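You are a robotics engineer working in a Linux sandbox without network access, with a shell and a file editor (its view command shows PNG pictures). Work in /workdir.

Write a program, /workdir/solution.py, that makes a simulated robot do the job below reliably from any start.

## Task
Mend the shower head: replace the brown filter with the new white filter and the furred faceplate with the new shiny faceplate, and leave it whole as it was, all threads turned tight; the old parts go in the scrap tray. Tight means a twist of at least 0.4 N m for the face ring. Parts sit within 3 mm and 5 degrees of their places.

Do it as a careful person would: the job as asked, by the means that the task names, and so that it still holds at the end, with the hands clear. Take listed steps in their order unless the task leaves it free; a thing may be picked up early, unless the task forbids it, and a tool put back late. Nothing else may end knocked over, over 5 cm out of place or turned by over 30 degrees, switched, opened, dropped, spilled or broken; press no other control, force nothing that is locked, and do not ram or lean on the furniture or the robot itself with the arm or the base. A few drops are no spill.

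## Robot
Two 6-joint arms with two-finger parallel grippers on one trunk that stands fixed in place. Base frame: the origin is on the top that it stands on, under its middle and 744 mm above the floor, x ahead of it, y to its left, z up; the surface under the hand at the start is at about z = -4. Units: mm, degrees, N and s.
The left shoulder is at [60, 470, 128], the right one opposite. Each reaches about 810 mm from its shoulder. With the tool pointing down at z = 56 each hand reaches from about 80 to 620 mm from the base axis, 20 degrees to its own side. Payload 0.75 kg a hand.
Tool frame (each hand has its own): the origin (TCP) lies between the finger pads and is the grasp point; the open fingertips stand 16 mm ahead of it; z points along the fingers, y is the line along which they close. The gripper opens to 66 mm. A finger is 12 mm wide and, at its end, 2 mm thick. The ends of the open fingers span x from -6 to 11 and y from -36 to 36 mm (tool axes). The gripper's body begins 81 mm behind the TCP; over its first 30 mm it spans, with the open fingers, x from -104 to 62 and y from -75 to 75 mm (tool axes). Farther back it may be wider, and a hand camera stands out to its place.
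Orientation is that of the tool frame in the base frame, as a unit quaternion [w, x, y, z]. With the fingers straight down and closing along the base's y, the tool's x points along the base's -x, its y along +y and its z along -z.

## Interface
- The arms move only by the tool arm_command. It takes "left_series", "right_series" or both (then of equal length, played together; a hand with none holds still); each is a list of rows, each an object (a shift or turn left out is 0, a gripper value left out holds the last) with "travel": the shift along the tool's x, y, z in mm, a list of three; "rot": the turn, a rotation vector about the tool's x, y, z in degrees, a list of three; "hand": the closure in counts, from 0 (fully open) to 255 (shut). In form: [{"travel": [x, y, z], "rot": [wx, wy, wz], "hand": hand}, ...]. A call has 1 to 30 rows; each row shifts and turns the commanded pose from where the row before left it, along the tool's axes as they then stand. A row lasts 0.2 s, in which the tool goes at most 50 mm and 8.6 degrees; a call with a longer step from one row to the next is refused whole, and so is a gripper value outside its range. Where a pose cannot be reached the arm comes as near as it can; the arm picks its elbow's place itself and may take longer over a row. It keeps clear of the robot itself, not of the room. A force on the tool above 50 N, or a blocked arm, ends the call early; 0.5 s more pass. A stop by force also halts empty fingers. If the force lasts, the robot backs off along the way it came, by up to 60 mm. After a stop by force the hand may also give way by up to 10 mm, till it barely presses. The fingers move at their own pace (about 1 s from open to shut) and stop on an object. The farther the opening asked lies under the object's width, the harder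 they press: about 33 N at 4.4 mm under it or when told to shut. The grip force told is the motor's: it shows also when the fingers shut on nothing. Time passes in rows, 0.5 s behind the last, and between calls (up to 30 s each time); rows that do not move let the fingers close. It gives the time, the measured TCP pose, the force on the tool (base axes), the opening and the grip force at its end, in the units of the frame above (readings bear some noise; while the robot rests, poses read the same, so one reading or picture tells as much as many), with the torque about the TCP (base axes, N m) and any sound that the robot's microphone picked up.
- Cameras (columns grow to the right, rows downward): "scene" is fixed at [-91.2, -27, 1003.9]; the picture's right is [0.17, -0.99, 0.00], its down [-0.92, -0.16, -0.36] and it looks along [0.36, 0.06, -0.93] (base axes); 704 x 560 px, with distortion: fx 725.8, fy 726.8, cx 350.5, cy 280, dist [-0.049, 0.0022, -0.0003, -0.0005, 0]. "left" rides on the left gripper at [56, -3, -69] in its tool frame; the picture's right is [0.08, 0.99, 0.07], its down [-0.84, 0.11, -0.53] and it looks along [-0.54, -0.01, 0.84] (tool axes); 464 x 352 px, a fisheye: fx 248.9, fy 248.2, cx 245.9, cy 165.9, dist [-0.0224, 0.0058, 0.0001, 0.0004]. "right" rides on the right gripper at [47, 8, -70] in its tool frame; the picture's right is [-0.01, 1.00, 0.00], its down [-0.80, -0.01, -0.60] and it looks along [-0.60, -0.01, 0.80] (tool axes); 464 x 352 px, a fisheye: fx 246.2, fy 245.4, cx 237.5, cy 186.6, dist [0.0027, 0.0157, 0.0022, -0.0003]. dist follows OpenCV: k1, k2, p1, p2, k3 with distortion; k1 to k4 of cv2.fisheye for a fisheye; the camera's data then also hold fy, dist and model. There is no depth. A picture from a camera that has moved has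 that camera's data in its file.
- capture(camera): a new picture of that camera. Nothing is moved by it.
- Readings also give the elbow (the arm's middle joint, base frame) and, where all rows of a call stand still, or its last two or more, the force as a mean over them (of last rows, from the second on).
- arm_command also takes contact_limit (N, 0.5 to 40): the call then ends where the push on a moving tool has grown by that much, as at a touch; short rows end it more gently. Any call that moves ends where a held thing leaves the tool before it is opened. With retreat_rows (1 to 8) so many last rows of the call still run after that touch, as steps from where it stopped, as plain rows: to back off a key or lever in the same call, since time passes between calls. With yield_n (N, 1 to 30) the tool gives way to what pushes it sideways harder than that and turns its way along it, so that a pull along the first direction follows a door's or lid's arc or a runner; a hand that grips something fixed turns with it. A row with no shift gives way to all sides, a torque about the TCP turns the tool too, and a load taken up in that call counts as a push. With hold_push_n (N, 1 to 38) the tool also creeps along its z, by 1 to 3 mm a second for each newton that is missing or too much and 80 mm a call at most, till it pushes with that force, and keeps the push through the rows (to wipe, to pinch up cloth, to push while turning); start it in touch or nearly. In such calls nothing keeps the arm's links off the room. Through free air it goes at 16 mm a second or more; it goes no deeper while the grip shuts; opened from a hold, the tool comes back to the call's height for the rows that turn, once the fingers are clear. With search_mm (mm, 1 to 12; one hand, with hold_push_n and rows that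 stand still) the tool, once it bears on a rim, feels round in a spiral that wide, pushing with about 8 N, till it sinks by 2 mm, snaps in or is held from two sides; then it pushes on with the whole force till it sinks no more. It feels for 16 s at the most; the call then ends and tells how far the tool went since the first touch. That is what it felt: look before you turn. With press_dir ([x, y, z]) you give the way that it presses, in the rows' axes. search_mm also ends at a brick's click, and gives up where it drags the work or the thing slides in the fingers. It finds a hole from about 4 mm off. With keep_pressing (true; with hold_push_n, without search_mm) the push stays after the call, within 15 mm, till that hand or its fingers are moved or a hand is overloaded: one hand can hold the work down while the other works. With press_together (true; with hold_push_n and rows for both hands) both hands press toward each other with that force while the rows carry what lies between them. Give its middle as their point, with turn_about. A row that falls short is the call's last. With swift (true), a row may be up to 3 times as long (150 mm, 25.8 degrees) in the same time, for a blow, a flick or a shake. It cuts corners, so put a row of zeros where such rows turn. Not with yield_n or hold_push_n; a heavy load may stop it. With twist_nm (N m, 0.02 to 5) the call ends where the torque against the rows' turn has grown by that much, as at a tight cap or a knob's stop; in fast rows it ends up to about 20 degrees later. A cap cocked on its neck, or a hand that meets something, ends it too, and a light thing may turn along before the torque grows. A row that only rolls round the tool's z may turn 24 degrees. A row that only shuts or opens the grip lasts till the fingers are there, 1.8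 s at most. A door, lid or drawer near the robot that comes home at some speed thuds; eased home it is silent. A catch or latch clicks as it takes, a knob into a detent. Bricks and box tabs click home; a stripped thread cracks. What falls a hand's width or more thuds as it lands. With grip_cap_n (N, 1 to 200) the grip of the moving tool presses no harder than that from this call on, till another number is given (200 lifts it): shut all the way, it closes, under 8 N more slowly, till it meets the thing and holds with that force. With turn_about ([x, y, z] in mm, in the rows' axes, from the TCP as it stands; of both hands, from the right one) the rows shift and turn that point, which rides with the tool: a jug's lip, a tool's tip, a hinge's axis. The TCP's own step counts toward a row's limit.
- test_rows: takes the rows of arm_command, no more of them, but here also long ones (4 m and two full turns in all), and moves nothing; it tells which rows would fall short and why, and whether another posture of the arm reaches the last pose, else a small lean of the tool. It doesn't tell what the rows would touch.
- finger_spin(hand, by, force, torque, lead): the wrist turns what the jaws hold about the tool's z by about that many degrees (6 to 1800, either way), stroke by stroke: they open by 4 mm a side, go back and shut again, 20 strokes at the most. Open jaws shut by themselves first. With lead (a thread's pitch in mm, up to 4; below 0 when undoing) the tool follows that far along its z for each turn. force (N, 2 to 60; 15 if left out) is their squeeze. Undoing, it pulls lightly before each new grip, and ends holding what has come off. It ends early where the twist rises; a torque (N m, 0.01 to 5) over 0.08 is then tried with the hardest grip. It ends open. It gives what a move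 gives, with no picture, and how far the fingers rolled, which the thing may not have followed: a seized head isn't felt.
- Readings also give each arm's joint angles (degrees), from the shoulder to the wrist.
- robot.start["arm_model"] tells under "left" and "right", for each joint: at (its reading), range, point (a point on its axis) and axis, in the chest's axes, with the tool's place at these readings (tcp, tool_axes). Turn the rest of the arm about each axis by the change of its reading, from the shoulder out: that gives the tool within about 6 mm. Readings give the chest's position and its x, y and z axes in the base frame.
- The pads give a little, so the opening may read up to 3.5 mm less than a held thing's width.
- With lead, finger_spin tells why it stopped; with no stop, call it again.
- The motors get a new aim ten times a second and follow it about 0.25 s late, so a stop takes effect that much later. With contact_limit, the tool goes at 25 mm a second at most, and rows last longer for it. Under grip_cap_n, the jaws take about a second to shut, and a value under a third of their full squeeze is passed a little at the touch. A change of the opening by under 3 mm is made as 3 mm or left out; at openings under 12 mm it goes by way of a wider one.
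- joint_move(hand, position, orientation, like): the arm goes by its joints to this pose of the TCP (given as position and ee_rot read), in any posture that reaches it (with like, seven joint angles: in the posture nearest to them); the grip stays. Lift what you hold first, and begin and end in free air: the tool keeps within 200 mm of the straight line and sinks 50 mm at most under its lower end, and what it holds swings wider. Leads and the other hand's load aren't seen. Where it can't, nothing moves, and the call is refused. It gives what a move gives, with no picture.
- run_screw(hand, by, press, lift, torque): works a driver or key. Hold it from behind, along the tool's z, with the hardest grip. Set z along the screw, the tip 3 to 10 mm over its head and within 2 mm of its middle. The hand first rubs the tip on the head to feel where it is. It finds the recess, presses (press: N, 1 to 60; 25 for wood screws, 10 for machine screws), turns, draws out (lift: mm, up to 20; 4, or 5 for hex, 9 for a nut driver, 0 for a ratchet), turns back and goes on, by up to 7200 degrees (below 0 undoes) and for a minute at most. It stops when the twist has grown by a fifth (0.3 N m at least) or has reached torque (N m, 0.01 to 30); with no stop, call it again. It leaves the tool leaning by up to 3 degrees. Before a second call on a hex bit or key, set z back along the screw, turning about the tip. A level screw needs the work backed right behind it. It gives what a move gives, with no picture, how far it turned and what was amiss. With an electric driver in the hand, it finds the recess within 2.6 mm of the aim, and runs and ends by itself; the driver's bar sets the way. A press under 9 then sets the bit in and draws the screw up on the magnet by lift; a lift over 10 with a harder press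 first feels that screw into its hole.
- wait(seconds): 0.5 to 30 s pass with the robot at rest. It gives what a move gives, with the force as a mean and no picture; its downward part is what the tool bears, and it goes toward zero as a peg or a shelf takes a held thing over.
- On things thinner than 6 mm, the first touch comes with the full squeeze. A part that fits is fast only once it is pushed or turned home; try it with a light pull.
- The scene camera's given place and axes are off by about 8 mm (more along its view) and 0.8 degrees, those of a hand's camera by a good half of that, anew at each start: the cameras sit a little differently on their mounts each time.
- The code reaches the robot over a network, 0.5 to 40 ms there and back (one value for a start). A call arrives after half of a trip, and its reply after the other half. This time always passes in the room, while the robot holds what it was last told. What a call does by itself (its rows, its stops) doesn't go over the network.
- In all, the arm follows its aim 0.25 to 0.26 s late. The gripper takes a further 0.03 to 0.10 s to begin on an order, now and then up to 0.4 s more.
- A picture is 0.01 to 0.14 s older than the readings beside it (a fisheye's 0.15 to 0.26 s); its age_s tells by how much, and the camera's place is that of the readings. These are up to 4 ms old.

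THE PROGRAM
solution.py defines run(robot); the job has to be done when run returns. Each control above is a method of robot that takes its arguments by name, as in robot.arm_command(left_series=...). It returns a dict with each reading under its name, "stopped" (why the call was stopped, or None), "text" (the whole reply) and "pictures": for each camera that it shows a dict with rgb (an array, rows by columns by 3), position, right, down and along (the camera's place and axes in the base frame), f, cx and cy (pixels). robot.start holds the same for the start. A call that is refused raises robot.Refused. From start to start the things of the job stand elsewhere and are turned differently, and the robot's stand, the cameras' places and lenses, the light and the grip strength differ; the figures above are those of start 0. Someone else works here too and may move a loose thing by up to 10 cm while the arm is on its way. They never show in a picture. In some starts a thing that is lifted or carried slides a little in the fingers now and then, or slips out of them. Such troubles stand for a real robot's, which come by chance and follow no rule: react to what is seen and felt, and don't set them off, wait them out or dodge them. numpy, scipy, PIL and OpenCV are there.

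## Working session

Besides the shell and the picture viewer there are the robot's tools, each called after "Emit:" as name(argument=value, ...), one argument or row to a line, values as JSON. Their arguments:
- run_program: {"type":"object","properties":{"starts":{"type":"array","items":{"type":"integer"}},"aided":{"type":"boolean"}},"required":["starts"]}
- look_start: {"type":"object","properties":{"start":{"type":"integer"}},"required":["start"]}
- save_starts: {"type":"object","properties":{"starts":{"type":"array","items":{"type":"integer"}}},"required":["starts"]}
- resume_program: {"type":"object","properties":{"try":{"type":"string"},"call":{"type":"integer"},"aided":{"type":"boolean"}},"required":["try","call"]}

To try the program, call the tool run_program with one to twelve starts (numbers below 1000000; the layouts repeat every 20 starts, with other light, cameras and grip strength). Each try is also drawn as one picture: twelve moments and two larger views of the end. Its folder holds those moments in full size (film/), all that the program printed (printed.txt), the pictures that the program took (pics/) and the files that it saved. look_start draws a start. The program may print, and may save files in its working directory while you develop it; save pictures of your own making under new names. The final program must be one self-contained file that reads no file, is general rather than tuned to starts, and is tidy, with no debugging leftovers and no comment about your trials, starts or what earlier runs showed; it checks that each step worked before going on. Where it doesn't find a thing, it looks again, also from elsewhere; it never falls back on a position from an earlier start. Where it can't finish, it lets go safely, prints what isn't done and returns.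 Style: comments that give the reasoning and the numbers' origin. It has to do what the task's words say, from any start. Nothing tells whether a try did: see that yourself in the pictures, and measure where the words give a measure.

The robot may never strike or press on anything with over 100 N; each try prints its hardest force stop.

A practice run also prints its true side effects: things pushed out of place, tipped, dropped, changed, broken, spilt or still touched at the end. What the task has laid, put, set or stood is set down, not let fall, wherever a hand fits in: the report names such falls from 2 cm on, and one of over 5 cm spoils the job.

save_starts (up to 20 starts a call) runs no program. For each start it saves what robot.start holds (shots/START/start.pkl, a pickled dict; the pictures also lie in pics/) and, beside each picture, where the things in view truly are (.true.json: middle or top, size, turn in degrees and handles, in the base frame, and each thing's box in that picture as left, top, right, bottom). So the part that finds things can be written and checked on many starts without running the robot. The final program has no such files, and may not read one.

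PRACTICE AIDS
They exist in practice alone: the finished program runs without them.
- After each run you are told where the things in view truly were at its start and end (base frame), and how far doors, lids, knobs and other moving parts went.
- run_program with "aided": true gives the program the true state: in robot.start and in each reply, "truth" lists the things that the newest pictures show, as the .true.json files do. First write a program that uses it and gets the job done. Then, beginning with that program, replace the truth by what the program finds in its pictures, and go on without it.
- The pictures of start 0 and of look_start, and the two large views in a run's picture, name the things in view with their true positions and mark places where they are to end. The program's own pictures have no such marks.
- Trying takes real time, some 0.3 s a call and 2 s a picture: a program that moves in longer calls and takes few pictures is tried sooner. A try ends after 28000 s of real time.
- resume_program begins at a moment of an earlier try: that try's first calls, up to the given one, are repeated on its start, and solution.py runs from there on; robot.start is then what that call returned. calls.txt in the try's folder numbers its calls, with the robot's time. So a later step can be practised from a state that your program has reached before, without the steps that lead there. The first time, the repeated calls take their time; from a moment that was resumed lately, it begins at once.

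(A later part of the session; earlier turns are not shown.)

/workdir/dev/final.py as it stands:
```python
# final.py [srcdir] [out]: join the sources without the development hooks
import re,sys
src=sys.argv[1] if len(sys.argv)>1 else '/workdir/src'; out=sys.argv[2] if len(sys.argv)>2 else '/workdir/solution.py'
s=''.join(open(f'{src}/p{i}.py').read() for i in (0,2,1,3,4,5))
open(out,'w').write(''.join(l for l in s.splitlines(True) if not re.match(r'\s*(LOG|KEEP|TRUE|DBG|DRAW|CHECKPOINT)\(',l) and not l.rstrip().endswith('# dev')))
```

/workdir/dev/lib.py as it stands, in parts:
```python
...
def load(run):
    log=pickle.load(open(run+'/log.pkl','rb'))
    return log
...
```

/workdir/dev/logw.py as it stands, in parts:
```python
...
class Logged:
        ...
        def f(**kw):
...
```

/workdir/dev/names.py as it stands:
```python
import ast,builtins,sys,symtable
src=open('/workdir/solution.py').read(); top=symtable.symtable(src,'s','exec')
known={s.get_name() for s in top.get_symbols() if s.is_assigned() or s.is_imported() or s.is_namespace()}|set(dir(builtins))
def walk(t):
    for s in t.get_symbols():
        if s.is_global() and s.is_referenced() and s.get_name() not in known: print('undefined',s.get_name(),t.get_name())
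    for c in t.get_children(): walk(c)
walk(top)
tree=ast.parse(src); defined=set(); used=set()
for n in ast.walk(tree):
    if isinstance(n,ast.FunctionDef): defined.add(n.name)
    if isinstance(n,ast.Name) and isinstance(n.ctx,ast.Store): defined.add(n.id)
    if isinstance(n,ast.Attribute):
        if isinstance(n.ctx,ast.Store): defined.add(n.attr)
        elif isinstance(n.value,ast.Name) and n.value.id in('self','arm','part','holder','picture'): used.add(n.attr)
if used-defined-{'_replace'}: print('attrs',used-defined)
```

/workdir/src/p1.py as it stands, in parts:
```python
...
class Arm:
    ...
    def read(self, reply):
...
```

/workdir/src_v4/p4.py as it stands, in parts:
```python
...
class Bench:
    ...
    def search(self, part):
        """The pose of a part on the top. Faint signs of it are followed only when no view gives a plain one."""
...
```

Emit:
run_program(
  starts=[417,418,419,414,413,408,412,405,400,411],
  aided=true,
)

```text
start 417: the program ran to its end; ended at 878 s after 418 calls; force stops 0; side effects: none; picture: runs/070_start417/film.png
truly, at the start (base frame, mm): white filter middle [219.0, -38.0, 21.0], turned -130.0 degrees; shiny faceplate middle [221.0, -259.0, 5.0], turned 69.0 degrees; face ring middle [298.0, 6.0, 83.0], turned -79.0 degrees; furred faceplate middle [298.0, 6.0, 93.0], turned -79.0 degrees; scrap top [147.0, 144.0, 0.0], turned -92.0 degrees; shower head body middle [298.0, 6.0, 44.0], turned -79.0 degrees; leaflet middle [513.0, 190.0, 139.0], turned -82.0 degrees; scrap tray middle [147.0, 144.0, 9.0], turned -92.0 degrees
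truly, at the end (base frame, mm): shiny faceplate middle [298.0, 7.0, 93.0], turned 77.0 degrees; face ring middle [298.0, 6.0, 83.0], turned 134.0 degrees; brown filter middle [146.0, 108.0, 25.0], turned -80.0 degrees; furred faceplate middle [149.0, 179.0, 9.0], turned -86.0 degrees; scrap top [147.0, 144.0, 0.0], turned -92.0 degrees; leaflet middle [513.0, 190.0, 139.0], turned -82.0 degrees; scrap tray middle [147.0, 144.0, 9.0], turned -92.0 degrees; shower head body middle [298.0, 6.0, 44.0], turned -82.0 degrees
The white filter sits 1.1 mm from its place.
The face ring took a twist of 0.85 N m.
The shower head is mended.

start 418: the program ran to its end; ended at 945 s after 442 calls; force stops 0; side effects: none; picture: runs/070_start418/film.png
truly, at the start (base frame, mm): white filter middle [193.0, -168.0, 20.0], turned -144.0 degrees; shiny faceplate middle [59.0, -245.0, 4.0], turned 86.0 degrees; face ring middle [208.0, -48.0, 81.0], turned -94.0 degrees; furred faceplate middle [208.0, -48.0, 92.0], turned -94.0 degrees; scrap top [205.0, 128.0, -2.0], turned -142.0 degrees; leaflet middle [490.0, 44.0, 133.0], turned -92.0 degrees; shower head body middle [208.0, -48.0, 42.0], turned -94.0 degrees; scrap tray middle [205.0, 128.0, 9.0], turned -142.0 degrees
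truly, at the end (base frame, mm): white filter middle [208.0, -48.0, 70.0], turned -145.0 degrees; shiny faceplate middle [208.0, -48.0, 92.0], turned 63.0 degrees; face ring middle [208.0, -48.0, 81.0], turned 164.0 degrees; brown filter middle [175.0, 100.0, 24.0], turned -37.0 degrees; furred faceplate middle [236.0, 149.0, 8.0], turned -158.0 degrees; scrap top [206.0, 126.0, -2.0], turned -142.0 degrees; scrap tray middle [206.0, 126.0, 9.0], turned -142.0 degrees; shower head body middle [208.0, -48.0, 42.0], turned -97.0 degrees; leaflet middle [490.0, 44.0, 133.0], turned -92.0 degrees
The white filter sits 0.7 mm from its place.
The face ring took a twist of 0.73 N m.
The shower head is mended.

start 419: the program ran to its end; ended at 951 s after 451 calls; force stops 0; side effects: none; picture: runs/070_start419/film.png
truly, at the start (base frame, mm): white filter middle [263.0, -98.0, 22.0], turned -30.0 degrees; shiny faceplate middle [198.0, -131.0, 5.0], turned 50.0 degrees; face ring middle [333.0, 4.0, 87.0], turned -84.0 degrees; furred faceplate middle [333.0, 4.0, 98.0], turned -84.0 degrees; scrap top [273.0, 177.0, -2.0], turned -81.0 degrees; shower head body middle [333.0, 4.0, 45.0], turned -84.0 degrees; scrap tray middle [273.0, 177.0, 8.0], turned -81.0 degrees; leaflet middle [634.0, -5.0, 131.0], turned -84.0 degrees
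truly, at the end (base frame, mm): shiny faceplate middle [332.0, 4.0, 98.0], turned 36.0 degrees; face ring middle [333.0, 4.0, 87.0], turned -86.0 degrees; brown filter middle [276.0, 143.0, 25.0], turned -79.0 degrees; furred faceplate middle [266.0, 208.0, 8.0], turned -103.0 degrees; scrap top [273.0, 177.0, -2.0], turned -81.0 degrees; scrap tray middle [273.0, 177.0, 8.0], turned -81.0 degrees; shower head body middle [333.0, 4.0, 45.0], turned -87.0 degrees
The white filter sits 1.3 mm from its place.
The face ring took a twist of 0.77 N m.
The shower head is mended.

start 414: the program ran to its end; ended at 879 s after 422 calls; force stops 0; side effects: none; picture: runs/070_start414/film.png
truly, at the start (base frame, mm): white filter middle [235.0, -75.0, 17.0], turned -116.0 degrees; shiny faceplate middle [138.0, -203.0, 1.0], turned -162.0 degrees; face ring middle [231.0, 33.0, 78.0], turned -87.0 degrees; furred faceplate middle [231.0, 33.0, 88.0], turned -87.0 degrees; scrap top [154.0, 280.0, -4.0], turned -56.0 degrees; leaflet middle [425.0, -16.0, 115.0], turned -94.0 degrees; shower head body middle [231.0, 33.0, 39.0], turned -87.0 degrees; scrap tray middle [154.0, 280.0, 6.0], turned -56.0 degrees
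truly, at the end (base frame, mm): shiny faceplate middle [230.0, 33.0, 88.0], turned -168.0 degrees; face ring middle [231.0, 33.0, 78.0], turned 149.0 degrees; brown filter middle [174.0, 247.0, 21.0], turned -70.0 degrees; furred faceplate middle [132.0, 310.0, 5.0], turned -73.0 degrees; scrap top [154.0, 280.0, -4.0], turned -56.0 degrees; scrap tray middle [154.0, 280.0, 6.0], turned -56.0 degrees; shower head body middle [231.0, 33.0, 39.0], turned -91.0 degrees; leaflet middle [425.0, -16.0, 115.0], turned -94.0 degrees
The white filter sits 1.1 mm from its place.
The face ring took a twist of 0.79 N m.
The shower head is mended.

start 413: the program ran to its end; ended at 1055 s after 482 calls; force stops 0; side effects: none; picture: runs/070_start413/film.png
truly, at the start (base frame, mm): white filter middle [177.0, -134.0, 22.0], turned 147.0 degrees; shiny faceplate middle [72.0, -279.0, 5.0], turned -172.0 degrees; face ring middle [179.0, 3.0, 86.0], turned -97.0 degrees; furred faceplate middle [179.0, 3.0, 97.0], turned -97.0 degrees; scrap top [77.0, 185.0, 0.0], turned -71.0 degrees; shower head body middle [179.0, 3.0, 45.0], turned -97.0 degrees; leaflet middle [470.0, 53.0, 121.0], turned -88.0 degrees; scrap tray middle [77.0, 185.0, 10.0], turned -71.0 degrees
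truly, at the end (base frame, mm): shiny faceplate middle [179.0, 3.0, 97.0], turned 175.0 degrees; face ring middle [179.0, 3.0, 86.0], turned 48.0 degrees; brown filter middle [89.0, 149.0, 26.0], turned -95.0 degrees; furred faceplate middle [66.0, 215.0, 10.0], turned -83.0 degrees; scrap top [77.0, 184.0, 0.0], turned -71.0 degrees; scrap tray middle [77.0, 184.0, 10.0], turned -71.0 degrees; leaflet middle [470.0, 53.0, 121.0], turned -88.0 degrees
The white filter sits 1.9 mm from its place.
The face ring took a twist of 0.72 N m.
The shower head is mended.

start 408: the program ran to its end; ended at 948 s after 451 calls; force stops 0; side effects: none; picture: runs/070_start408/film.png
truly, at the start (base frame, mm): white filter middle [96.0, 6.0, 22.0], turned -99.0 degrees; shiny faceplate middle [108.0, -262.0, 5.0], turned 129.0 degrees; face ring middle [241.0, -11.0, 88.0], turned -103.0 degrees; furred faceplate middle [241.0, -11.0, 100.0], turned -103.0 degrees; scrap top [269.0, 243.0, -2.0], turned -136.0 degrees; shower head body middle [241.0, -11.0, 46.0], turned -103.0 degrees; leaflet middle [496.0, -155.0, 120.0], turned -93.0 degrees; scrap tray middle [269.0, 243.0, 8.0], turned -136.0 degrees
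truly, at the end (base frame, mm): white filter middle [241.0, -11.0, 76.0], turned -41.0 degrees; shiny faceplate middle [241.0, -11.0, 100.0], turned 115.0 degrees; face ring middle [241.0, -11.0, 88.0], turned -93.0 degrees; brown filter middle [249.0, 220.0, 26.0], turned -84.0 degrees; furred faceplate middle [294.0, 267.0, 8.0], turned -16.0 degrees; scrap top [269.0, 243.0, -2.0], turned -136.0 degrees; scrap tray middle [269.0, 243.0, 8.0], turned -136.0 degrees; leaflet middle [496.0, -155.0, 120.0], turned -93.0 degrees; shower head body middle [241.0, -11.0, 46.0], turned -106.0 degrees
The white filter sits 0.6 mm from its place.
The face ring took a twist of 0.79 N m.
The shower head is mended.

start 412: the program ran to its end; ended at 951 s after 456 calls; force stops 0; side effects: none; picture: runs/070_start412/film.png
truly, at the start (base frame, mm): white filter middle [277.0, -127.0, 16.0], turned -29.0 degrees; shiny faceplate middle [238.0, -248.0, 0.0], turned -174.0 degrees; face ring middle [275.0, -17.0, 78.0], turned -88.0 degrees; furred faceplate middle [275.0, -17.0, 89.0], turned -88.0 degrees; scrap top [212.0, 156.0, -6.0], turned -42.0 degrees; shower head body middle [275.0, -17.0, 39.0], turned -88.0 degrees; leaflet middle [503.0, -134.0, 122.0], turned -94.0 degrees; scrap tray middle [212.0, 156.0, 4.0], turned -42.0 degrees
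truly, at the end (base frame, mm): white filter middle [275.0, -18.0, 67.0], turned -25.0 degrees; shiny faceplate middle [275.0, -18.0, 89.0], turned -165.0 degrees; face ring middle [275.0, -17.0, 78.0], turned 18.0 degrees; brown filter middle [235.0, 133.0, 20.0], turned -31.0 degrees; furred faceplate middle [188.0, 175.0, 4.0], turned -67.0 degrees; scrap top [214.0, 154.0, -6.0], turned -42.0 degrees; scrap tray middle [214.0, 154.0, 4.0], turned -42.0 degrees; leaflet middle [503.0, -134.0, 122.0], turned -94.0 degrees; shower head body middle [275.0, -17.0, 39.0], turned -90.0 degrees
The white filter sits 0.4 mm from its place.
The face ring took a twist of 0.78 N m.
The shower head is mended.

start 405: the program ran to its end; ended at 1033 s after 468 calls; force stops 0; side effects: none; picture: runs/070_start405/film.png
truly, at the start (base frame, mm): white filter middle [258.0, -190.0, 25.0], turned -99.0 degrees; shiny faceplate middle [118.0, -45.0, 7.0], turned 39.0 degrees; face ring middle [217.0, -36.0, 93.0], turned -85.0 degrees; furred faceplate middle [217.0, -36.0, 104.0], turned -85.0 degrees; scrap top [190.0, 259.0, 1.0], turned -128.0 degrees; shower head body middle [217.0, -36.0, 49.0], turned -85.0 degrees; leaflet middle [472.0, 68.0, 137.0], turned -74.0 degrees; scrap tray middle [190.0, 259.0, 11.0], turned -128.0 degrees
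truly, at the end (base frame, mm): shiny faceplate middle [217.0, -36.0, 104.0], turned 2.0 degrees; face ring middle [217.0, -36.0, 93.0], turned 31.0 degrees; brown filter middle [170.0, 229.0, 29.0], turned -76.0 degrees; furred faceplate middle [213.0, 286.0, 11.0], turned -111.0 degrees; scrap top [190.0, 258.0, 1.0], turned -128.0 degrees; scrap tray middle [190.0, 258.0, 11.0], turned -128.0 degrees; leaflet middle [472.0, 68.0, 137.0], turned -74.0 degrees; shower head body middle [217.0, -36.0, 49.0], turned -88.0 degrees
The white filter sits 1.9 mm from its place.
The face ring took a twist of 0.74 N m.
The shower head is mended.

start 400: the program ran to its end; ended at 1018 s after 466 calls; force stops 0; side effects: none; picture: runs/070_start400/film.png
truly, at the start (base frame, mm): white filter middle [301.0, -115.0, 22.0], turned -47.0 degrees; shiny faceplate middle [103.0, -8.0, 6.0], turned 15.0 degrees; face ring middle [278.0, 55.0, 85.0], turned -96.0 degrees; furred faceplate middle [278.0, 55.0, 96.0], turned -96.0 degrees; scrap top [134.0, 196.0, 0.0], turned -113.0 degrees; leaflet middle [515.0, -61.0, 124.0], turned -92.0 degrees; shower head body middle [278.0, 55.0, 45.0], turned -96.0 degrees; scrap tray middle [134.0, 196.0, 10.0], turned -113.0 degrees
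truly, at the end (base frame, mm): shiny faceplate middle [278.0, 55.0, 96.0], turned -34.0 degrees; face ring middle [278.0, 55.0, 85.0], turned 15.0 degrees; brown filter middle [119.0, 160.0, 26.0], turned -91.0 degrees; furred faceplate middle [149.0, 225.0, 10.0], turned -142.0 degrees; scrap top [134.0, 191.0, 0.0], turned -113.0 degrees; scrap tray middle [134.0, 191.0, 10.0], turned -113.0 degrees; shower head body middle [278.0, 55.0, 45.0], turned -99.0 degrees; leaflet middle [515.0, -61.0, 124.0], turned -92.0 degrees
The white filter sits 1.1 mm from its place.
The face ring took a twist of 0.78 N m.
The shower head is mended.

start 411: the program ran to its end; ended at 932 s after 439 calls; force stops 0; side effects: none; picture: runs/070_start411/film.png
truly, at the start (base frame, mm): white filter middle [251.0, -251.0, 24.0], turned 67.0 degrees; shiny faceplate middle [263.0, -40.0, 7.0], turned -115.0 degrees; face ring middle [263.0, 88.0, 89.0], turned -76.0 degrees; furred faceplate middle [263.0, 88.0, 100.0], turned -76.0 degrees; scrap top [245.0, 333.0, 1.0], turned -90.0 degrees; shower head body middle [263.0, 88.0, 48.0], turned -76.0 degrees; leaflet middle [503.0, 33.0, 140.0], turned -63.0 degrees; scrap tray middle [245.0, 333.0, 10.0], turned -90.0 degrees
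truly, at the end (base frame, mm): shiny faceplate middle [263.0, 89.0, 100.0], turned -114.0 degrees; face ring middle [263.0, 88.0, 89.0], turned -15.0 degrees; brown filter middle [243.0, 298.0, 28.0], turned -34.0 degrees; furred faceplate middle [244.0, 366.0, 11.0], turned -100.0 degrees; scrap top [245.0, 333.0, 1.0], turned -90.0 degrees; scrap tray middle [245.0, 333.0, 10.0], turned -90.0 degrees; shower head body middle [263.0, 88.0, 48.0], turned -79.0 degrees
The white filter sits 1.4 mm from its place.
The face ring took a twist of 0.78 N m.
The shower head is mended.
```

```bash
cd /workdir; grep -H " way \|TROUBLE\|unseen\| settle\| ! " runs/070_*/log.txt | grep -v "torque grew" | cut -c1-200; python3 - <<'EOF'
import pickle,glob,re,numpy as np
for d in sorted(glob.glob('runs/070*/log.txt')):
    t=open(d).read(); m=re.search(r'(\d+) hold',t)
    log=pickle.load(open(d.replace('.txt','.pkl'),'rb')); n=int(m.group(1))
    print(d[5:18],log[n][2]['right_joint angles'],[ (i,l[2]['text'][-150:]) for i,l in enumerate(log) if 'out of reach' in l[2].get('text','')], {k:min(map(float,re.findall(r'see %s ([\d.]+)'%k,t))) for k in ('face ring','brown filter','white filter','furred faceplate')}, re.findall(r'SITS white filter (\[.*?\])',t)[-1], len(re.findall('slid',t)),len(re.findall('hooked',t)))
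EOF
```

```text
runs/070_start408/log.txt:360 settle 11 [-0.38 -0.05 0.97 0.07 0.07 -0.04]
runs/070_start411/log.txt:316 settle 12 [-0.08 -0.58 -0.41 -0.4 0.26 0.18]
runs/070_start412/log.txt:264 settle 10 [ 0.12 0.42 -0.94 0.05 -0.24 -0.16]
runs/070_start417/log.txt:252 settle 15 [ 0.42 -0.94 0.56 -0.76 -0.52 0.03]
runs/070_start419/log.txt:178 unseen brown filter 0.53
070_start400/ [68.0, 30.0, 0.0, 115.5, -4.2, -42.0, -1.4] [] {'face ring': 0.67, 'brown filter': 0.67, 'white filter': 0.88, 'furred faceplate': 0.92} [ 0.38 -0.97 -0.28] 2 1
070_start405/ [62.7, 19.2, 0.0, 138.3, -24.1, -56.7, 8.8] [] {'face ring': 0.65, 'brown filter': 0.73, 'white filter': 0.74, 'furred faceplate': 0.95} [ 1.05 1.21 -1.03] 2 1
070_start408/ [67.5, 17.4, 0.0, 132.4, -0.2, -39.9, 0.3] [] {'face ring': 0.68, 'brown filter': 0.57, 'white filter': 0.75, 'furred faceplate': 0.97} [ 0.13 0.53 -0.28] 2 1
070_start411/ [73.5, 33.7, 0.0, 107.4, 22.0, -37.9, -12.6] [] {'face ring': 0.65, 'brown filter': 0.72, 'white filter': 0.78, 'furred faceplate': 0.94} [ 0.44 -1.35 -0.24] 2 1
070_start412/ [71.2, 17.3, 0.0, 125.8, 29.3, -27.7, -22.0] [] {'face ring': 0.64, 'brown filter': 0.6, 'white filter': 0.84, 'furred faceplate': 0.9} [ 0.12 0.36 -0.06] 2 1
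070_start413/ [88.8, 19.2, 0.0, 128.7, 46.3, -46.3, -27.7] [] {'face ring': 0.65, 'brown filter': 0.66, 'white filter': 0.73, 'furred faceplate': 0.88} [ 0.02 -1.87 -0.45] 2 1
070_start414/ [78.4, 28.8, 0.0, 122.7, 15.9, -50.4, -13.1] [] {'face ring': 0.63, 'brown filter': 0.66, 'white filter': 0.75, 'furred faceplate': 0.95} [-0.09 -1.04 -0.47] 2 1
070_start417/ [45.0, 32.5, 0.0, 108.6, -73.7, -61.1, 38.4] [] {'face ring': 0.66, 'brown filter': 0.67, 'white filter': 0.72, 'furred faceplate': 0.91} [ 0.58 -0.91 -0. ] 2 1
070_start418/ [83.4, 11.9, 0.0, 135.0, -128.1, 38.6, 151.8] [] {'face ring': 0.67, 'brown filter': 0.79, 'white filter': 0.72, 'furred faceplate': 0.96} [0.3 0.32 0.53] 2 1
070_start419/ [40.0, 44.1, 0.0, 84.8, 81.0, 75.4, -129.5] [] {'face ring': 0.65, 'brown filter': 0.86, 'white filter': 0.78, 'furred faceplate': 0.89} [ 0.41 -1.07 -0.57] 2 1
```

```bash
cd /workdir && python3 dev/final.py; awk 'length>120' solution.py; python3 dev/names.py; python3 -c "import solution"; grep -n "LOG\|KEEP\|TRUE\|STEPS\|# dev\|DBG\|DRAW" solution.py; wc -l solution.py; cp solution.py dev/solution_v5.py; rm -rf src_v5; cp -r src src_v5; md5sum solution.py
```

```text
2030 solution.py
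1770aa1b0fd6e419e0a1e3eab2cf145c  solution.py
```

Emit:
run_program(
  starts=[510,511,512,513,514,515,516,517,518,519],
)

```text
start 510: the program ran to its end; ended at 917 s after 438 calls; force stops 0; side effects: none; picture: runs/071_start510/film.png
truly, at the start (base frame, mm): white filter middle [127.0, -233.0, 23.0], turned -105.0 degrees; shiny faceplate middle [247.0, -295.0, 4.0], turned 64.0 degrees; face ring middle [290.0, -58.0, 92.0], turned -105.0 degrees; furred faceplate middle [290.0, -58.0, 104.0], turned -105.0 degrees; scrap top [264.0, 241.0, -2.0], turned -133.0 degrees; shower head body middle [290.0, -58.0, 48.0], turned -105.0 degrees; scrap tray middle [264.0, 241.0, 8.0], turned -133.0 degrees; leaflet middle [547.0, -30.0, 126.0], turned -103.0 degrees
truly, at the end (base frame, mm): white filter middle [290.0, -58.0, 79.0], turned -121.0 degrees; shiny faceplate middle [289.0, -58.0, 104.0], turned 77.0 degrees; face ring middle [290.0, -58.0, 92.0], turned -111.0 degrees; brown filter middle [241.0, 215.0, 27.0], turned -69.0 degrees; furred faceplate middle [289.0, 264.0, 8.0], turned -166.0 degrees; scrap top [264.0, 240.0, -2.0], turned -133.0 degrees; scrap tray middle [264.0, 240.0, 8.0], turned -133.0 degrees; shower head body middle [290.0, -58.0, 48.0], turned -108.0 degrees
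The white filter sits 1.1 mm from its place.
The face ring took a twist of 0.75 N m.
The shower head is mended.

start 511: the program ran to its end; ended at 990 s after 471 calls; force stops 0; side effects: none; picture: runs/071_start511/film.png
truly, at the start (base frame, mm): white filter middle [251.0, -251.0, 24.0], turned 67.0 degrees; shiny faceplate middle [263.0, -40.0, 7.0], turned -115.0 degrees; face ring middle [263.0, 88.0, 89.0], turned -76.0 degrees; furred faceplate middle [263.0, 88.0, 100.0], turned -76.0 degrees; scrap top [245.0, 333.0, 1.0], turned -90.0 degrees; leaflet middle [503.0, 33.0, 140.0], turned -63.0 degrees; shower head body middle [263.0, 88.0, 48.0], turned -76.0 degrees; scrap tray middle [245.0, 333.0, 10.0], turned -90.0 degrees
truly, at the end (base frame, mm): shiny faceplate middle [262.0, 89.0, 100.0], turned -115.0 degrees; face ring middle [263.0, 88.0, 89.0], turned -18.0 degrees; brown filter middle [243.0, 299.0, 28.0], turned -32.0 degrees; furred faceplate middle [248.0, 365.0, 11.0], turned -103.0 degrees; scrap top [245.0, 333.0, 1.0], turned -90.0 degrees; scrap tray middle [245.0, 333.0, 10.0], turned -90.0 degrees; shower head body middle [263.0, 88.0, 48.0], turned -79.0 degrees; leaflet middle [503.0, 33.0, 140.0], turned -63.0 degrees
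The white filter sits 1.1 mm from its place.
Could not screw the face ring tight: the face ring is not where it was
The face ring took a twist of 0.82 N m.
The shower head is mended.

start 512: the program ran to its end; ended at 910 s after 426 calls; force stops 0; side effects: none; picture: runs/071_start512/film.png
truly, at the start (base frame, mm): white filter middle [277.0, -127.0, 16.0], turned -29.0 degrees; shiny faceplate middle [238.0, -248.0, 0.0], turned -174.0 degrees; face ring middle [275.0, -17.0, 78.0], turned -88.0 degrees; furred faceplate middle [275.0, -17.0, 89.0], turned -88.0 degrees; scrap top [212.0, 156.0, -6.0], turned -42.0 degrees; shower head body middle [275.0, -17.0, 39.0], turned -88.0 degrees; scrap tray middle [212.0, 156.0, 4.0], turned -42.0 degrees; leaflet middle [503.0, -134.0, 122.0], turned -94.0 degrees
truly, at the end (base frame, mm): white filter middle [275.0, -17.0, 67.0], turned -23.0 degrees; shiny faceplate middle [275.0, -18.0, 89.0], turned -165.0 degrees; face ring middle [275.0, -17.0, 78.0], turned 13.0 degrees; brown filter middle [236.0, 134.0, 20.0], turned -28.0 degrees; furred faceplate middle [189.0, 175.0, 4.0], turned -65.0 degrees; scrap top [213.0, 156.0, -6.0], turned -42.0 degrees; scrap tray middle [213.0, 156.0, 4.0], turned -42.0 degrees; leaflet middle [503.0, -134.0, 122.0], turned -94.0 degrees; shower head body middle [275.0, -17.0, 39.0], turned -90.0 degrees
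The white filter sits 1.7 mm from its place.
The face ring took a twist of 0.73 N m.
The shower head is mended.

start 513: the program ran to its end; ended at 1207 s after 558 calls; force stops 0; side effects: none; picture: runs/071_start513/film.png
truly, at the start (base frame, mm): white filter middle [177.0, -134.0, 22.0], turned 147.0 degrees; shiny faceplate middle [72.0, -279.0, 5.0], turned -172.0 degrees; face ring middle [179.0, 3.0, 86.0], turned -97.0 degrees; furred faceplate middle [179.0, 3.0, 97.0], turned -97.0 degrees; scrap top [77.0, 185.0, 0.0], turned -71.0 degrees; shower head body middle [179.0, 3.0, 45.0], turned -97.0 degrees; leaflet middle [470.0, 53.0, 121.0], turned -88.0 degrees; scrap tray middle [77.0, 185.0, 10.0], turned -71.0 degrees
truly, at the end (base frame, mm): shiny faceplate middle [179.0, 3.0, 97.0], turned 171.0 degrees; face ring middle [179.0, 3.0, 86.0], turned 49.0 degrees; brown filter middle [89.0, 148.0, 26.0], turned -96.0 degrees; furred faceplate middle [65.0, 215.0, 10.0], turned -86.0 degrees; scrap top [77.0, 185.0, 0.0], turned -71.0 degrees; scrap tray middle [77.0, 185.0, 10.0], turned -71.0 degrees; leaflet middle [470.0, 53.0, 121.0], turned -88.0 degrees
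Could not fit the white filter: the white filter has left the fingers
The white filter sits 0.4 mm from its place.
The face ring took a twist of 0.79 N m.
The shower head is mended.

start 514: the program ran to its end; ended at 872 s after 415 calls; force stops 0; side effects: none; picture: runs/071_start514/film.png
truly, at the start (base frame, mm): white filter middle [235.0, -75.0, 17.0], turned -116.0 degrees; shiny faceplate middle [138.0, -203.0, 1.0], turned -162.0 degrees; face ring middle [231.0, 33.0, 78.0], turned -87.0 degrees; furred faceplate middle [231.0, 33.0, 88.0], turned -87.0 degrees; scrap top [154.0, 280.0, -4.0], turned -56.0 degrees; shower head body middle [231.0, 33.0, 39.0], turned -87.0 degrees; leaflet middle [425.0, -16.0, 115.0], turned -94.0 degrees; scrap tray middle [154.0, 280.0, 6.0], turned -56.0 degrees
truly, at the end (base frame, mm): shiny faceplate middle [230.0, 33.0, 88.0], turned 176.0 degrees; face ring middle [231.0, 33.0, 78.0], turned 150.0 degrees; brown filter middle [176.0, 247.0, 21.0], turned -37.0 degrees; furred faceplate middle [132.0, 312.0, 5.0], turned -73.0 degrees; scrap top [154.0, 280.0, -4.0], turned -56.0 degrees; scrap tray middle [154.0, 280.0, 6.0], turned -56.0 degrees; shower head body middle [231.0, 33.0, 39.0], turned -90.0 degrees; leaflet middle [425.0, -16.0, 115.0], turned -94.0 degrees
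The white filter sits 0.7 mm from its place.
The face ring took a twist of 0.73 N m.
The shower head is mended.

start 515: the program ran to its end; ended at 1004 s after 490 calls; force stops 0; side effects: none; picture: runs/071_start515/film.png
truly, at the start (base frame, mm): white filter middle [329.0, -243.0, 24.0], turned 2.0 degrees; shiny faceplate middle [343.0, -151.0, 6.0], turned 89.0 degrees; face ring middle [323.0, -27.0, 90.0], turned -79.0 degrees; furred faceplate middle [323.0, -27.0, 101.0], turned -79.0 degrees; scrap top [162.0, 143.0, 0.0], turned -56.0 degrees; shower head body middle [323.0, -27.0, 48.0], turned -79.0 degrees; leaflet middle [541.0, -31.0, 128.0], turned -86.0 degrees; scrap tray middle [162.0, 143.0, 11.0], turned -56.0 degrees
truly, at the end (base frame, mm): shiny faceplate middle [323.0, -27.0, 101.0], turned 64.0 degrees; face ring middle [323.0, -27.0, 90.0], turned 164.0 degrees; brown filter middle [182.0, 115.0, 28.0], turned -75.0 degrees; furred faceplate middle [142.0, 174.0, 10.0], turned -68.0 degrees; scrap top [162.0, 143.0, 0.0], turned -56.0 degrees; scrap tray middle [162.0, 143.0, 11.0], turned -56.0 degrees; shower head body middle [323.0, -27.0, 48.0], turned -82.0 degrees
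The white filter sits 1.4 mm from its place.
Could not fit the shiny faceplate: the shiny faceplate is not where it was
The face ring took a twist of 0.76 N m.
The shower head is mended.

start 516: the program ran to its end; ended at 998 s after 461 calls; force stops 0; side effects: none; picture: runs/071_start516/film.png
truly, at the start (base frame, mm): white filter middle [299.0, -221.0, 21.0], turned -175.0 degrees; shiny faceplate middle [155.0, -79.0, 3.0], turned 84.0 degrees; face ring middle [302.0, -25.0, 90.0], turned -97.0 degrees; furred faceplate middle [302.0, -25.0, 102.0], turned -97.0 degrees; scrap top [179.0, 240.0, -3.0], turned -113.0 degrees; shower head body middle [302.0, -25.0, 46.0], turned -97.0 degrees; leaflet middle [548.0, 8.0, 132.0], turned -92.0 degrees; scrap tray middle [179.0, 240.0, 7.0], turned -113.0 degrees
truly, at the end (base frame, mm): white filter middle [302.0, -25.0, 77.0], turned -165.0 degrees; shiny faceplate middle [302.0, -25.0, 102.0], turned 65.0 degrees; face ring middle [302.0, -25.0, 90.0], turned 14.0 degrees; brown filter middle [166.0, 205.0, 25.0], turned -79.0 degrees; furred faceplate middle [195.0, 272.0, 7.0], turned -147.0 degrees; scrap top [180.0, 239.0, -3.0], turned -113.0 degrees; scrap tray middle [180.0, 239.0, 7.0], turned -113.0 degrees; shower head body middle [302.0, -25.0, 46.0], turned -100.0 degrees
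The white filter sits 0.3 mm from its place.
The face ring took a twist of 0.73 N m.
The shower head is mended.

start 517: the program ran to its end; ended at 897 s after 440 calls; force stops 0; side effects: none; picture: runs/071_start517/film.png
truly, at the start (base frame, mm): white filter middle [219.0, -38.0, 21.0], turned -130.0 degrees; shiny faceplate middle [221.0, -259.0, 5.0], turned 69.0 degrees; face ring middle [298.0, 6.0, 83.0], turned -79.0 degrees; furred faceplate middle [298.0, 6.0, 93.0], turned -79.0 degrees; scrap top [147.0, 144.0, 0.0], turned -92.0 degrees; shower head body middle [298.0, 6.0, 44.0], turned -79.0 degrees; leaflet middle [513.0, 190.0, 139.0], turned -82.0 degrees; scrap tray middle [147.0, 144.0, 9.0], turned -92.0 degrees
truly, at the end (base frame, mm): shiny faceplate middle [298.0, 7.0, 93.0], turned 76.0 degrees; face ring middle [298.0, 6.0, 83.0], turned 134.0 degrees; brown filter middle [145.0, 107.0, 25.0], turned -90.0 degrees; furred faceplate middle [149.0, 178.0, 9.0], turned -86.0 degrees; scrap top [148.0, 142.0, 0.0], turned -92.0 degrees; leaflet middle [513.0, 190.0, 139.0], turned -82.0 degrees; scrap tray middle [148.0, 142.0, 9.0], turned -92.0 degrees; shower head body middle [298.0, 6.0, 44.0], turned -82.0 degrees
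The white filter sits 1.3 mm from its place.
The face ring took a twist of 0.77 N m.
The shower head is mended.

start 518: the program ran to its end; ended at 973 s after 472 calls; force stops 0; side effects: none; picture: runs/071_start518/film.png
truly, at the start (base frame, mm): white filter middle [193.0, -168.0, 20.0], turned -144.0 degrees; shiny faceplate middle [59.0, -245.0, 4.0], turned 86.0 degrees; face ring middle [208.0, -48.0, 81.0], turned -94.0 degrees; furred faceplate middle [208.0, -48.0, 92.0], turned -94.0 degrees; scrap top [205.0, 128.0, -2.0], turned -142.0 degrees; shower head body middle [208.0, -48.0, 42.0], turned -94.0 degrees; leaflet middle [490.0, 44.0, 133.0], turned -92.0 degrees
truly, at the end (base frame, mm): white filter middle [208.0, -48.0, 70.0], turned -145.0 degrees; shiny faceplate middle [207.0, -49.0, 92.0], turned 79.0 degrees; face ring middle [208.0, -48.0, 81.0], turned 166.0 degrees; brown filter middle [175.0, 107.0, 24.0], turned -38.0 degrees; furred faceplate middle [236.0, 154.0, 8.0], turned -158.0 degrees; scrap top [205.0, 128.0, -2.0], turned -142.0 degrees; scrap tray middle [205.0, 128.0, 9.0], turned -142.0 degrees; shower head body middle [208.0, -48.0, 42.0], turned -97.0 degrees; leaflet middle [490.0, 44.0, 133.0], turned -92.0 degrees
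The white filter sits 1.2 mm from its place.
The face ring took a twist of 0.79 N m.
The shower head is mended.

start 519: the program ran to its end; ended at 971 s after 453 calls; force stops 0; side effects: none; picture: runs/071_start519/film.png
truly, at the start (base frame, mm): white filter middle [263.0, -98.0, 22.0], turned -30.0 degrees; shiny faceplate middle [198.0, -131.0, 5.0], turned 50.0 degrees; face ring middle [333.0, 4.0, 86.0], turned -84.0 degrees; furred faceplate middle [333.0, 4.0, 98.0], turned -84.0 degrees; scrap top [273.0, 177.0, -1.0], turned -81.0 degrees; shower head body middle [333.0, 4.0, 45.0], turned -84.0 degrees; scrap tray middle [273.0, 177.0, 9.0], turned -81.0 degrees; leaflet middle [634.0, -6.0, 127.0], turned -85.0 degrees
truly, at the end (base frame, mm): shiny faceplate middle [332.0, 4.0, 98.0], turned 38.0 degrees; face ring middle [333.0, 4.0, 86.0], turned -61.0 degrees; brown filter middle [278.0, 139.0, 26.0], turned -78.0 degrees; furred faceplate middle [267.0, 211.0, 9.0], turned -103.0 degrees; scrap top [273.0, 177.0, -1.0], turned -81.0 degrees; scrap tray middle [273.0, 177.0, 9.0], turned -81.0 degrees; shower head body middle [333.0, 4.0, 45.0], turned -87.0 degrees
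The white filter sits 1.1 mm from its place.
The face ring took a twist of 0.74 N m.
The shower head is mended.
```

```bash
cd /workdir && ls runs/071_start513/film | tr '\n' ' '; grep -n wait runs/071_start513/calls.txt; ls runs/071_start513/pics | grep png | sed -n '55,90p' | tr '\n' ' '; cat > dev/ends.py <<'EOF'
import cv2,numpy as np,glob,sys
rows=[]
for r in sys.argv[1:]:
    fs=sorted(glob.glob(glob.glob('/workdir/runs/*_start%s'%r)[-1]+'/film/*'))
    fs=[f for f in fs if f.split('/')[-1][0].isdigit()] or fs
    rows.append(np.vstack([cv2.resize(cv2.imread(f),(330,262)) for f in (fs[0],fs[-1])]))
cv2.imwrite('/workdir/v/m.png',np.hstack(rows))
EOF
python3 dev/ends.py 510 515 516 519
```

```text
00_0s.png 01_54s.png 02_100s.png 03_136s.png 04_211s.png 05_302s.png 06_467s.png 07_591s.png 08_733s.png 09_866s.png 10_1016s.png 11_1207s.png 266:266 564.0 s wait
268:268 566.2 s wait
237_right.png 245_left.png 248_left.png 250_left.png 266_left.png 267_left.png 269_left.png 270_left.png 277_left.png 287_left.png 289_scene.png 292_right.png 296_right.png 298_right.png 300_right.png 318_left.png 320_scene.png 322_right.png 325_left.png 329_right.png 333_right.png 338_right.png 340_right.png 342_right.png 349_right.png 352_right.png 359_right.png 362_right.png 364_right.png 366_right.png 384_right.png 388_right.png 390_right.png 392_right.png 400_right.png 402_right.png 
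```

View /workdir/v/m.png

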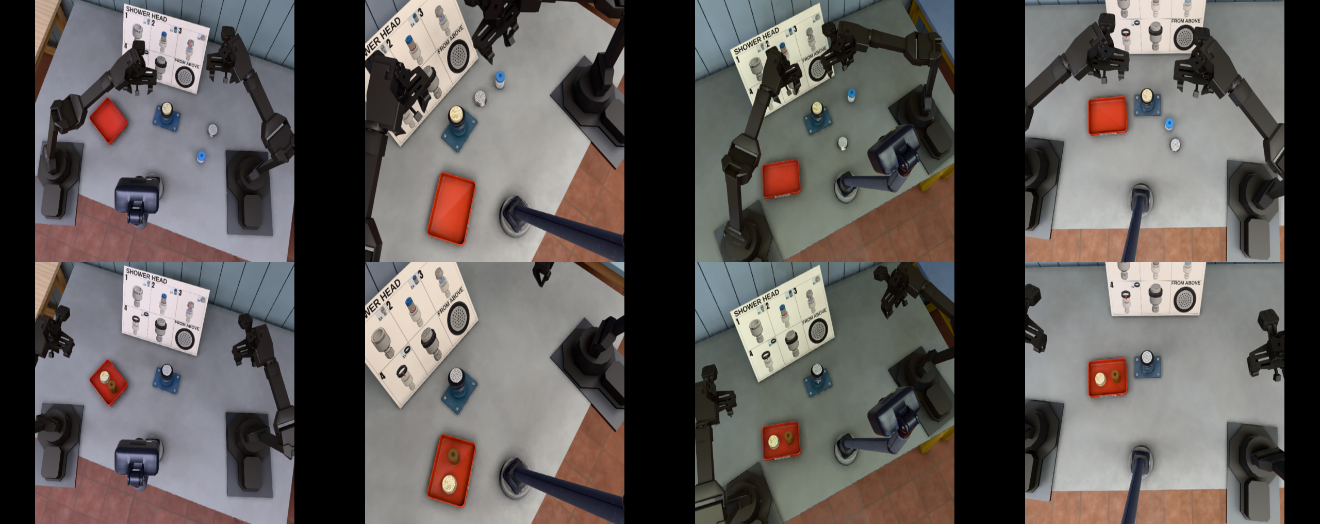

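```bash
cd /workdir && md5sum solution.py dev/solution_v5.py && ls runs | tail -12 && ls runs/071* | head -40
```

```text
1770aa1b0fd6e419e0a1e3eab2cf145c  solution.py
1770aa1b0fd6e419e0a1e3eab2cf145c  dev/solution_v5.py
070_start418
070_start419
071_start510
071_start511
071_start512
071_start513
071_start514
071_start515
071_start516
071_start517
071_start518
071_start519
runs/071_start510:
calls.txt
film
film.png
pics
printed.txt
solution.py

runs/071_start511:
calls.txt
film
film.png
pics
printed.txt
solution.py

runs/071_start512:
calls.txt
film
film.png
pics
printed.txt
solution.py

runs/071_start513:
calls.txt
film
film.png
pics
printed.txt
solution.py

runs/071_start514:
calls.txt
film
film.png
pics
printed.txt
solution.py
```

```bash
cd /workdir && md5sum solution.py && cat runs/071_start513/printed.txt && ls runs/071_start513/pics | sed -n 1,200p | tr '\n' ' ' && sed -n 250,290p runs/071_start513/calls.txt | cut -c1-200
```

```text
1770aa1b0fd6e419e0a1e3eab2cf145c  solution.py
Could not fit the white filter: the white filter has left the fingers
The white filter sits 0.4 mm from its place.
The face ring took a twist of 0.79 N m.
The shower head is mended.
000_left.json 000_left.png 000_right.json 000_right.png 000_scene.json 000_scene.png 006_left.json 006_left.png 007_right.json 007_right.png 008_scene.json 008_scene.png 011_left.json 011_left.png 013_left.json 013_left.png 015_left.json 015_left.png 018_left.json 018_left.png 020_left.json 020_left.png 024_left.json 024_left.png 027_left.json 027_left.png 031_left.json 031_left.png 033_left.json 033_left.png 037_left.json 037_left.png 041_right.json 041_right.png 044_right.json 044_right.png 046_right.json 046_right.png 049_right.json 049_right.png 053_right.json 053_right.png 056_right.json 056_right.png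 060_right.json 060_right.png 062_right.json 062_right.png 066_right.json 066_right.png 069_scene.json 069_scene.png 070_scene.json 070_scene.png 071_scene.json 071_scene.png 075_left.json 075_left.png 079_scene.json 079_scene.png 082_right.json 082_right.png 086_scene.json 086_scene.png 089_right.json 089_right.png 096_left.json 096_left.png 098_left.json 098_left.png 101_left.json 101_left.png 114_left.json 114_left.png 132_left.json 132_left.png 142_left.json 142_left.png 150_left.json 150_left.png 165_left.json 165_left.png 174_left.json 174_left.png 185_left.json 185_left.png 190_left.json 190_left.png 192_left.json 192_left.png 200_left.json 200_left.png 203_left.json 203_left.png 205_left.json 205_left.png 207_left.json 207_left.png 218_left.json 218_left.png 219_left.json 219_left.png 221_left.json 221_left.png 222_left.json 222_left.png 231_left.json 231_left.png 237_right.json 237_right.png 245_left.json 245_left.png 248_left.json 248_left.png 250_left.json 250_left.png 266_left.json 266_left.png 267_left.json 267_left.png 269_left.json 269_left.png 270_left.json 270_left.png 277_left.json 277_left.png 287_left.json 287_left.png 289_scene.json 289_scene.png 292_right.json 292_right.png 296_right.json 296_right.png 298_right.json 298_right.png 300_right.json 300_right.png 318_left.json 318_left.png 320_scene.json 320_scene.png 322_right.json 322_right.png 325_left.json 325_left.png 329_right.json 329_right.png 333_right.json 333_right.png 338_right.json 338_right.png 340_right.json 340_right.png 342_right.json 342_right.png 349_right.json 349_right.png 352_right.json 352_right.png 359_right.json 359_right.png 362_right.json 362_right.png 364_right.json 364_right.png 366_right.json 366_right.png 384_right.json 384_right.png 388_right.json 388_right.png 390_right.json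 390_right.png 392_right.json 392_right.png 400_right.json 400_right.png 402_right.json 402_right.png 404_right.json 404_right.png 419_right.json 419_right.png 424_left.json 424_left.png 441_left.json 441_left.png 443_left.json 443_left.png 445_scene.json 445_scene.png 448_right.json 448_right.png 451_right.json 451_right.png 453_right.json 453_right.png 455_right.json 455_right.png 250 539.9 s arm_command
251 541.6 s arm_command
252 541.6 s capture
253 543.7 s arm_command
254 545.5 s arm_command
255 546.8 s arm_command
256 546.8 s capture
257 549.3 s arm_command
258 549.3 s capture
259 551.5 s arm_command
260 551.5 s capture
261 553.6 s arm_command
262 554.7 s arm_command
263 558.0 s arm_command
264 559.7 s arm_command
265 562.5 s arm_command
266 564.0 s wait
267 564.7 s joint_move
268 566.2 s wait
269 567.0 s joint_move
270 568.3 s arm_command
271 569.8 s arm_command
272 572.9 s arm_command
273 575.1 s arm_command
274 579.0 s arm_command
275 584.2 s arm_command
276 585.5 s arm_command
277 585.5 s capture
278 590.9 s arm_command
279 590.9 s capture
280 593.4 s arm_command
281 593.4 s capture
282 595.6 s arm_command
283 597.8 s arm_command
284 597.8 s capture
285 600.1 s arm_command
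286 604.4 s arm_command
287 606.1 s arm_command
288 606.2 s capture
289 609.9 s arm_command
290 614.8 s arm_command
```

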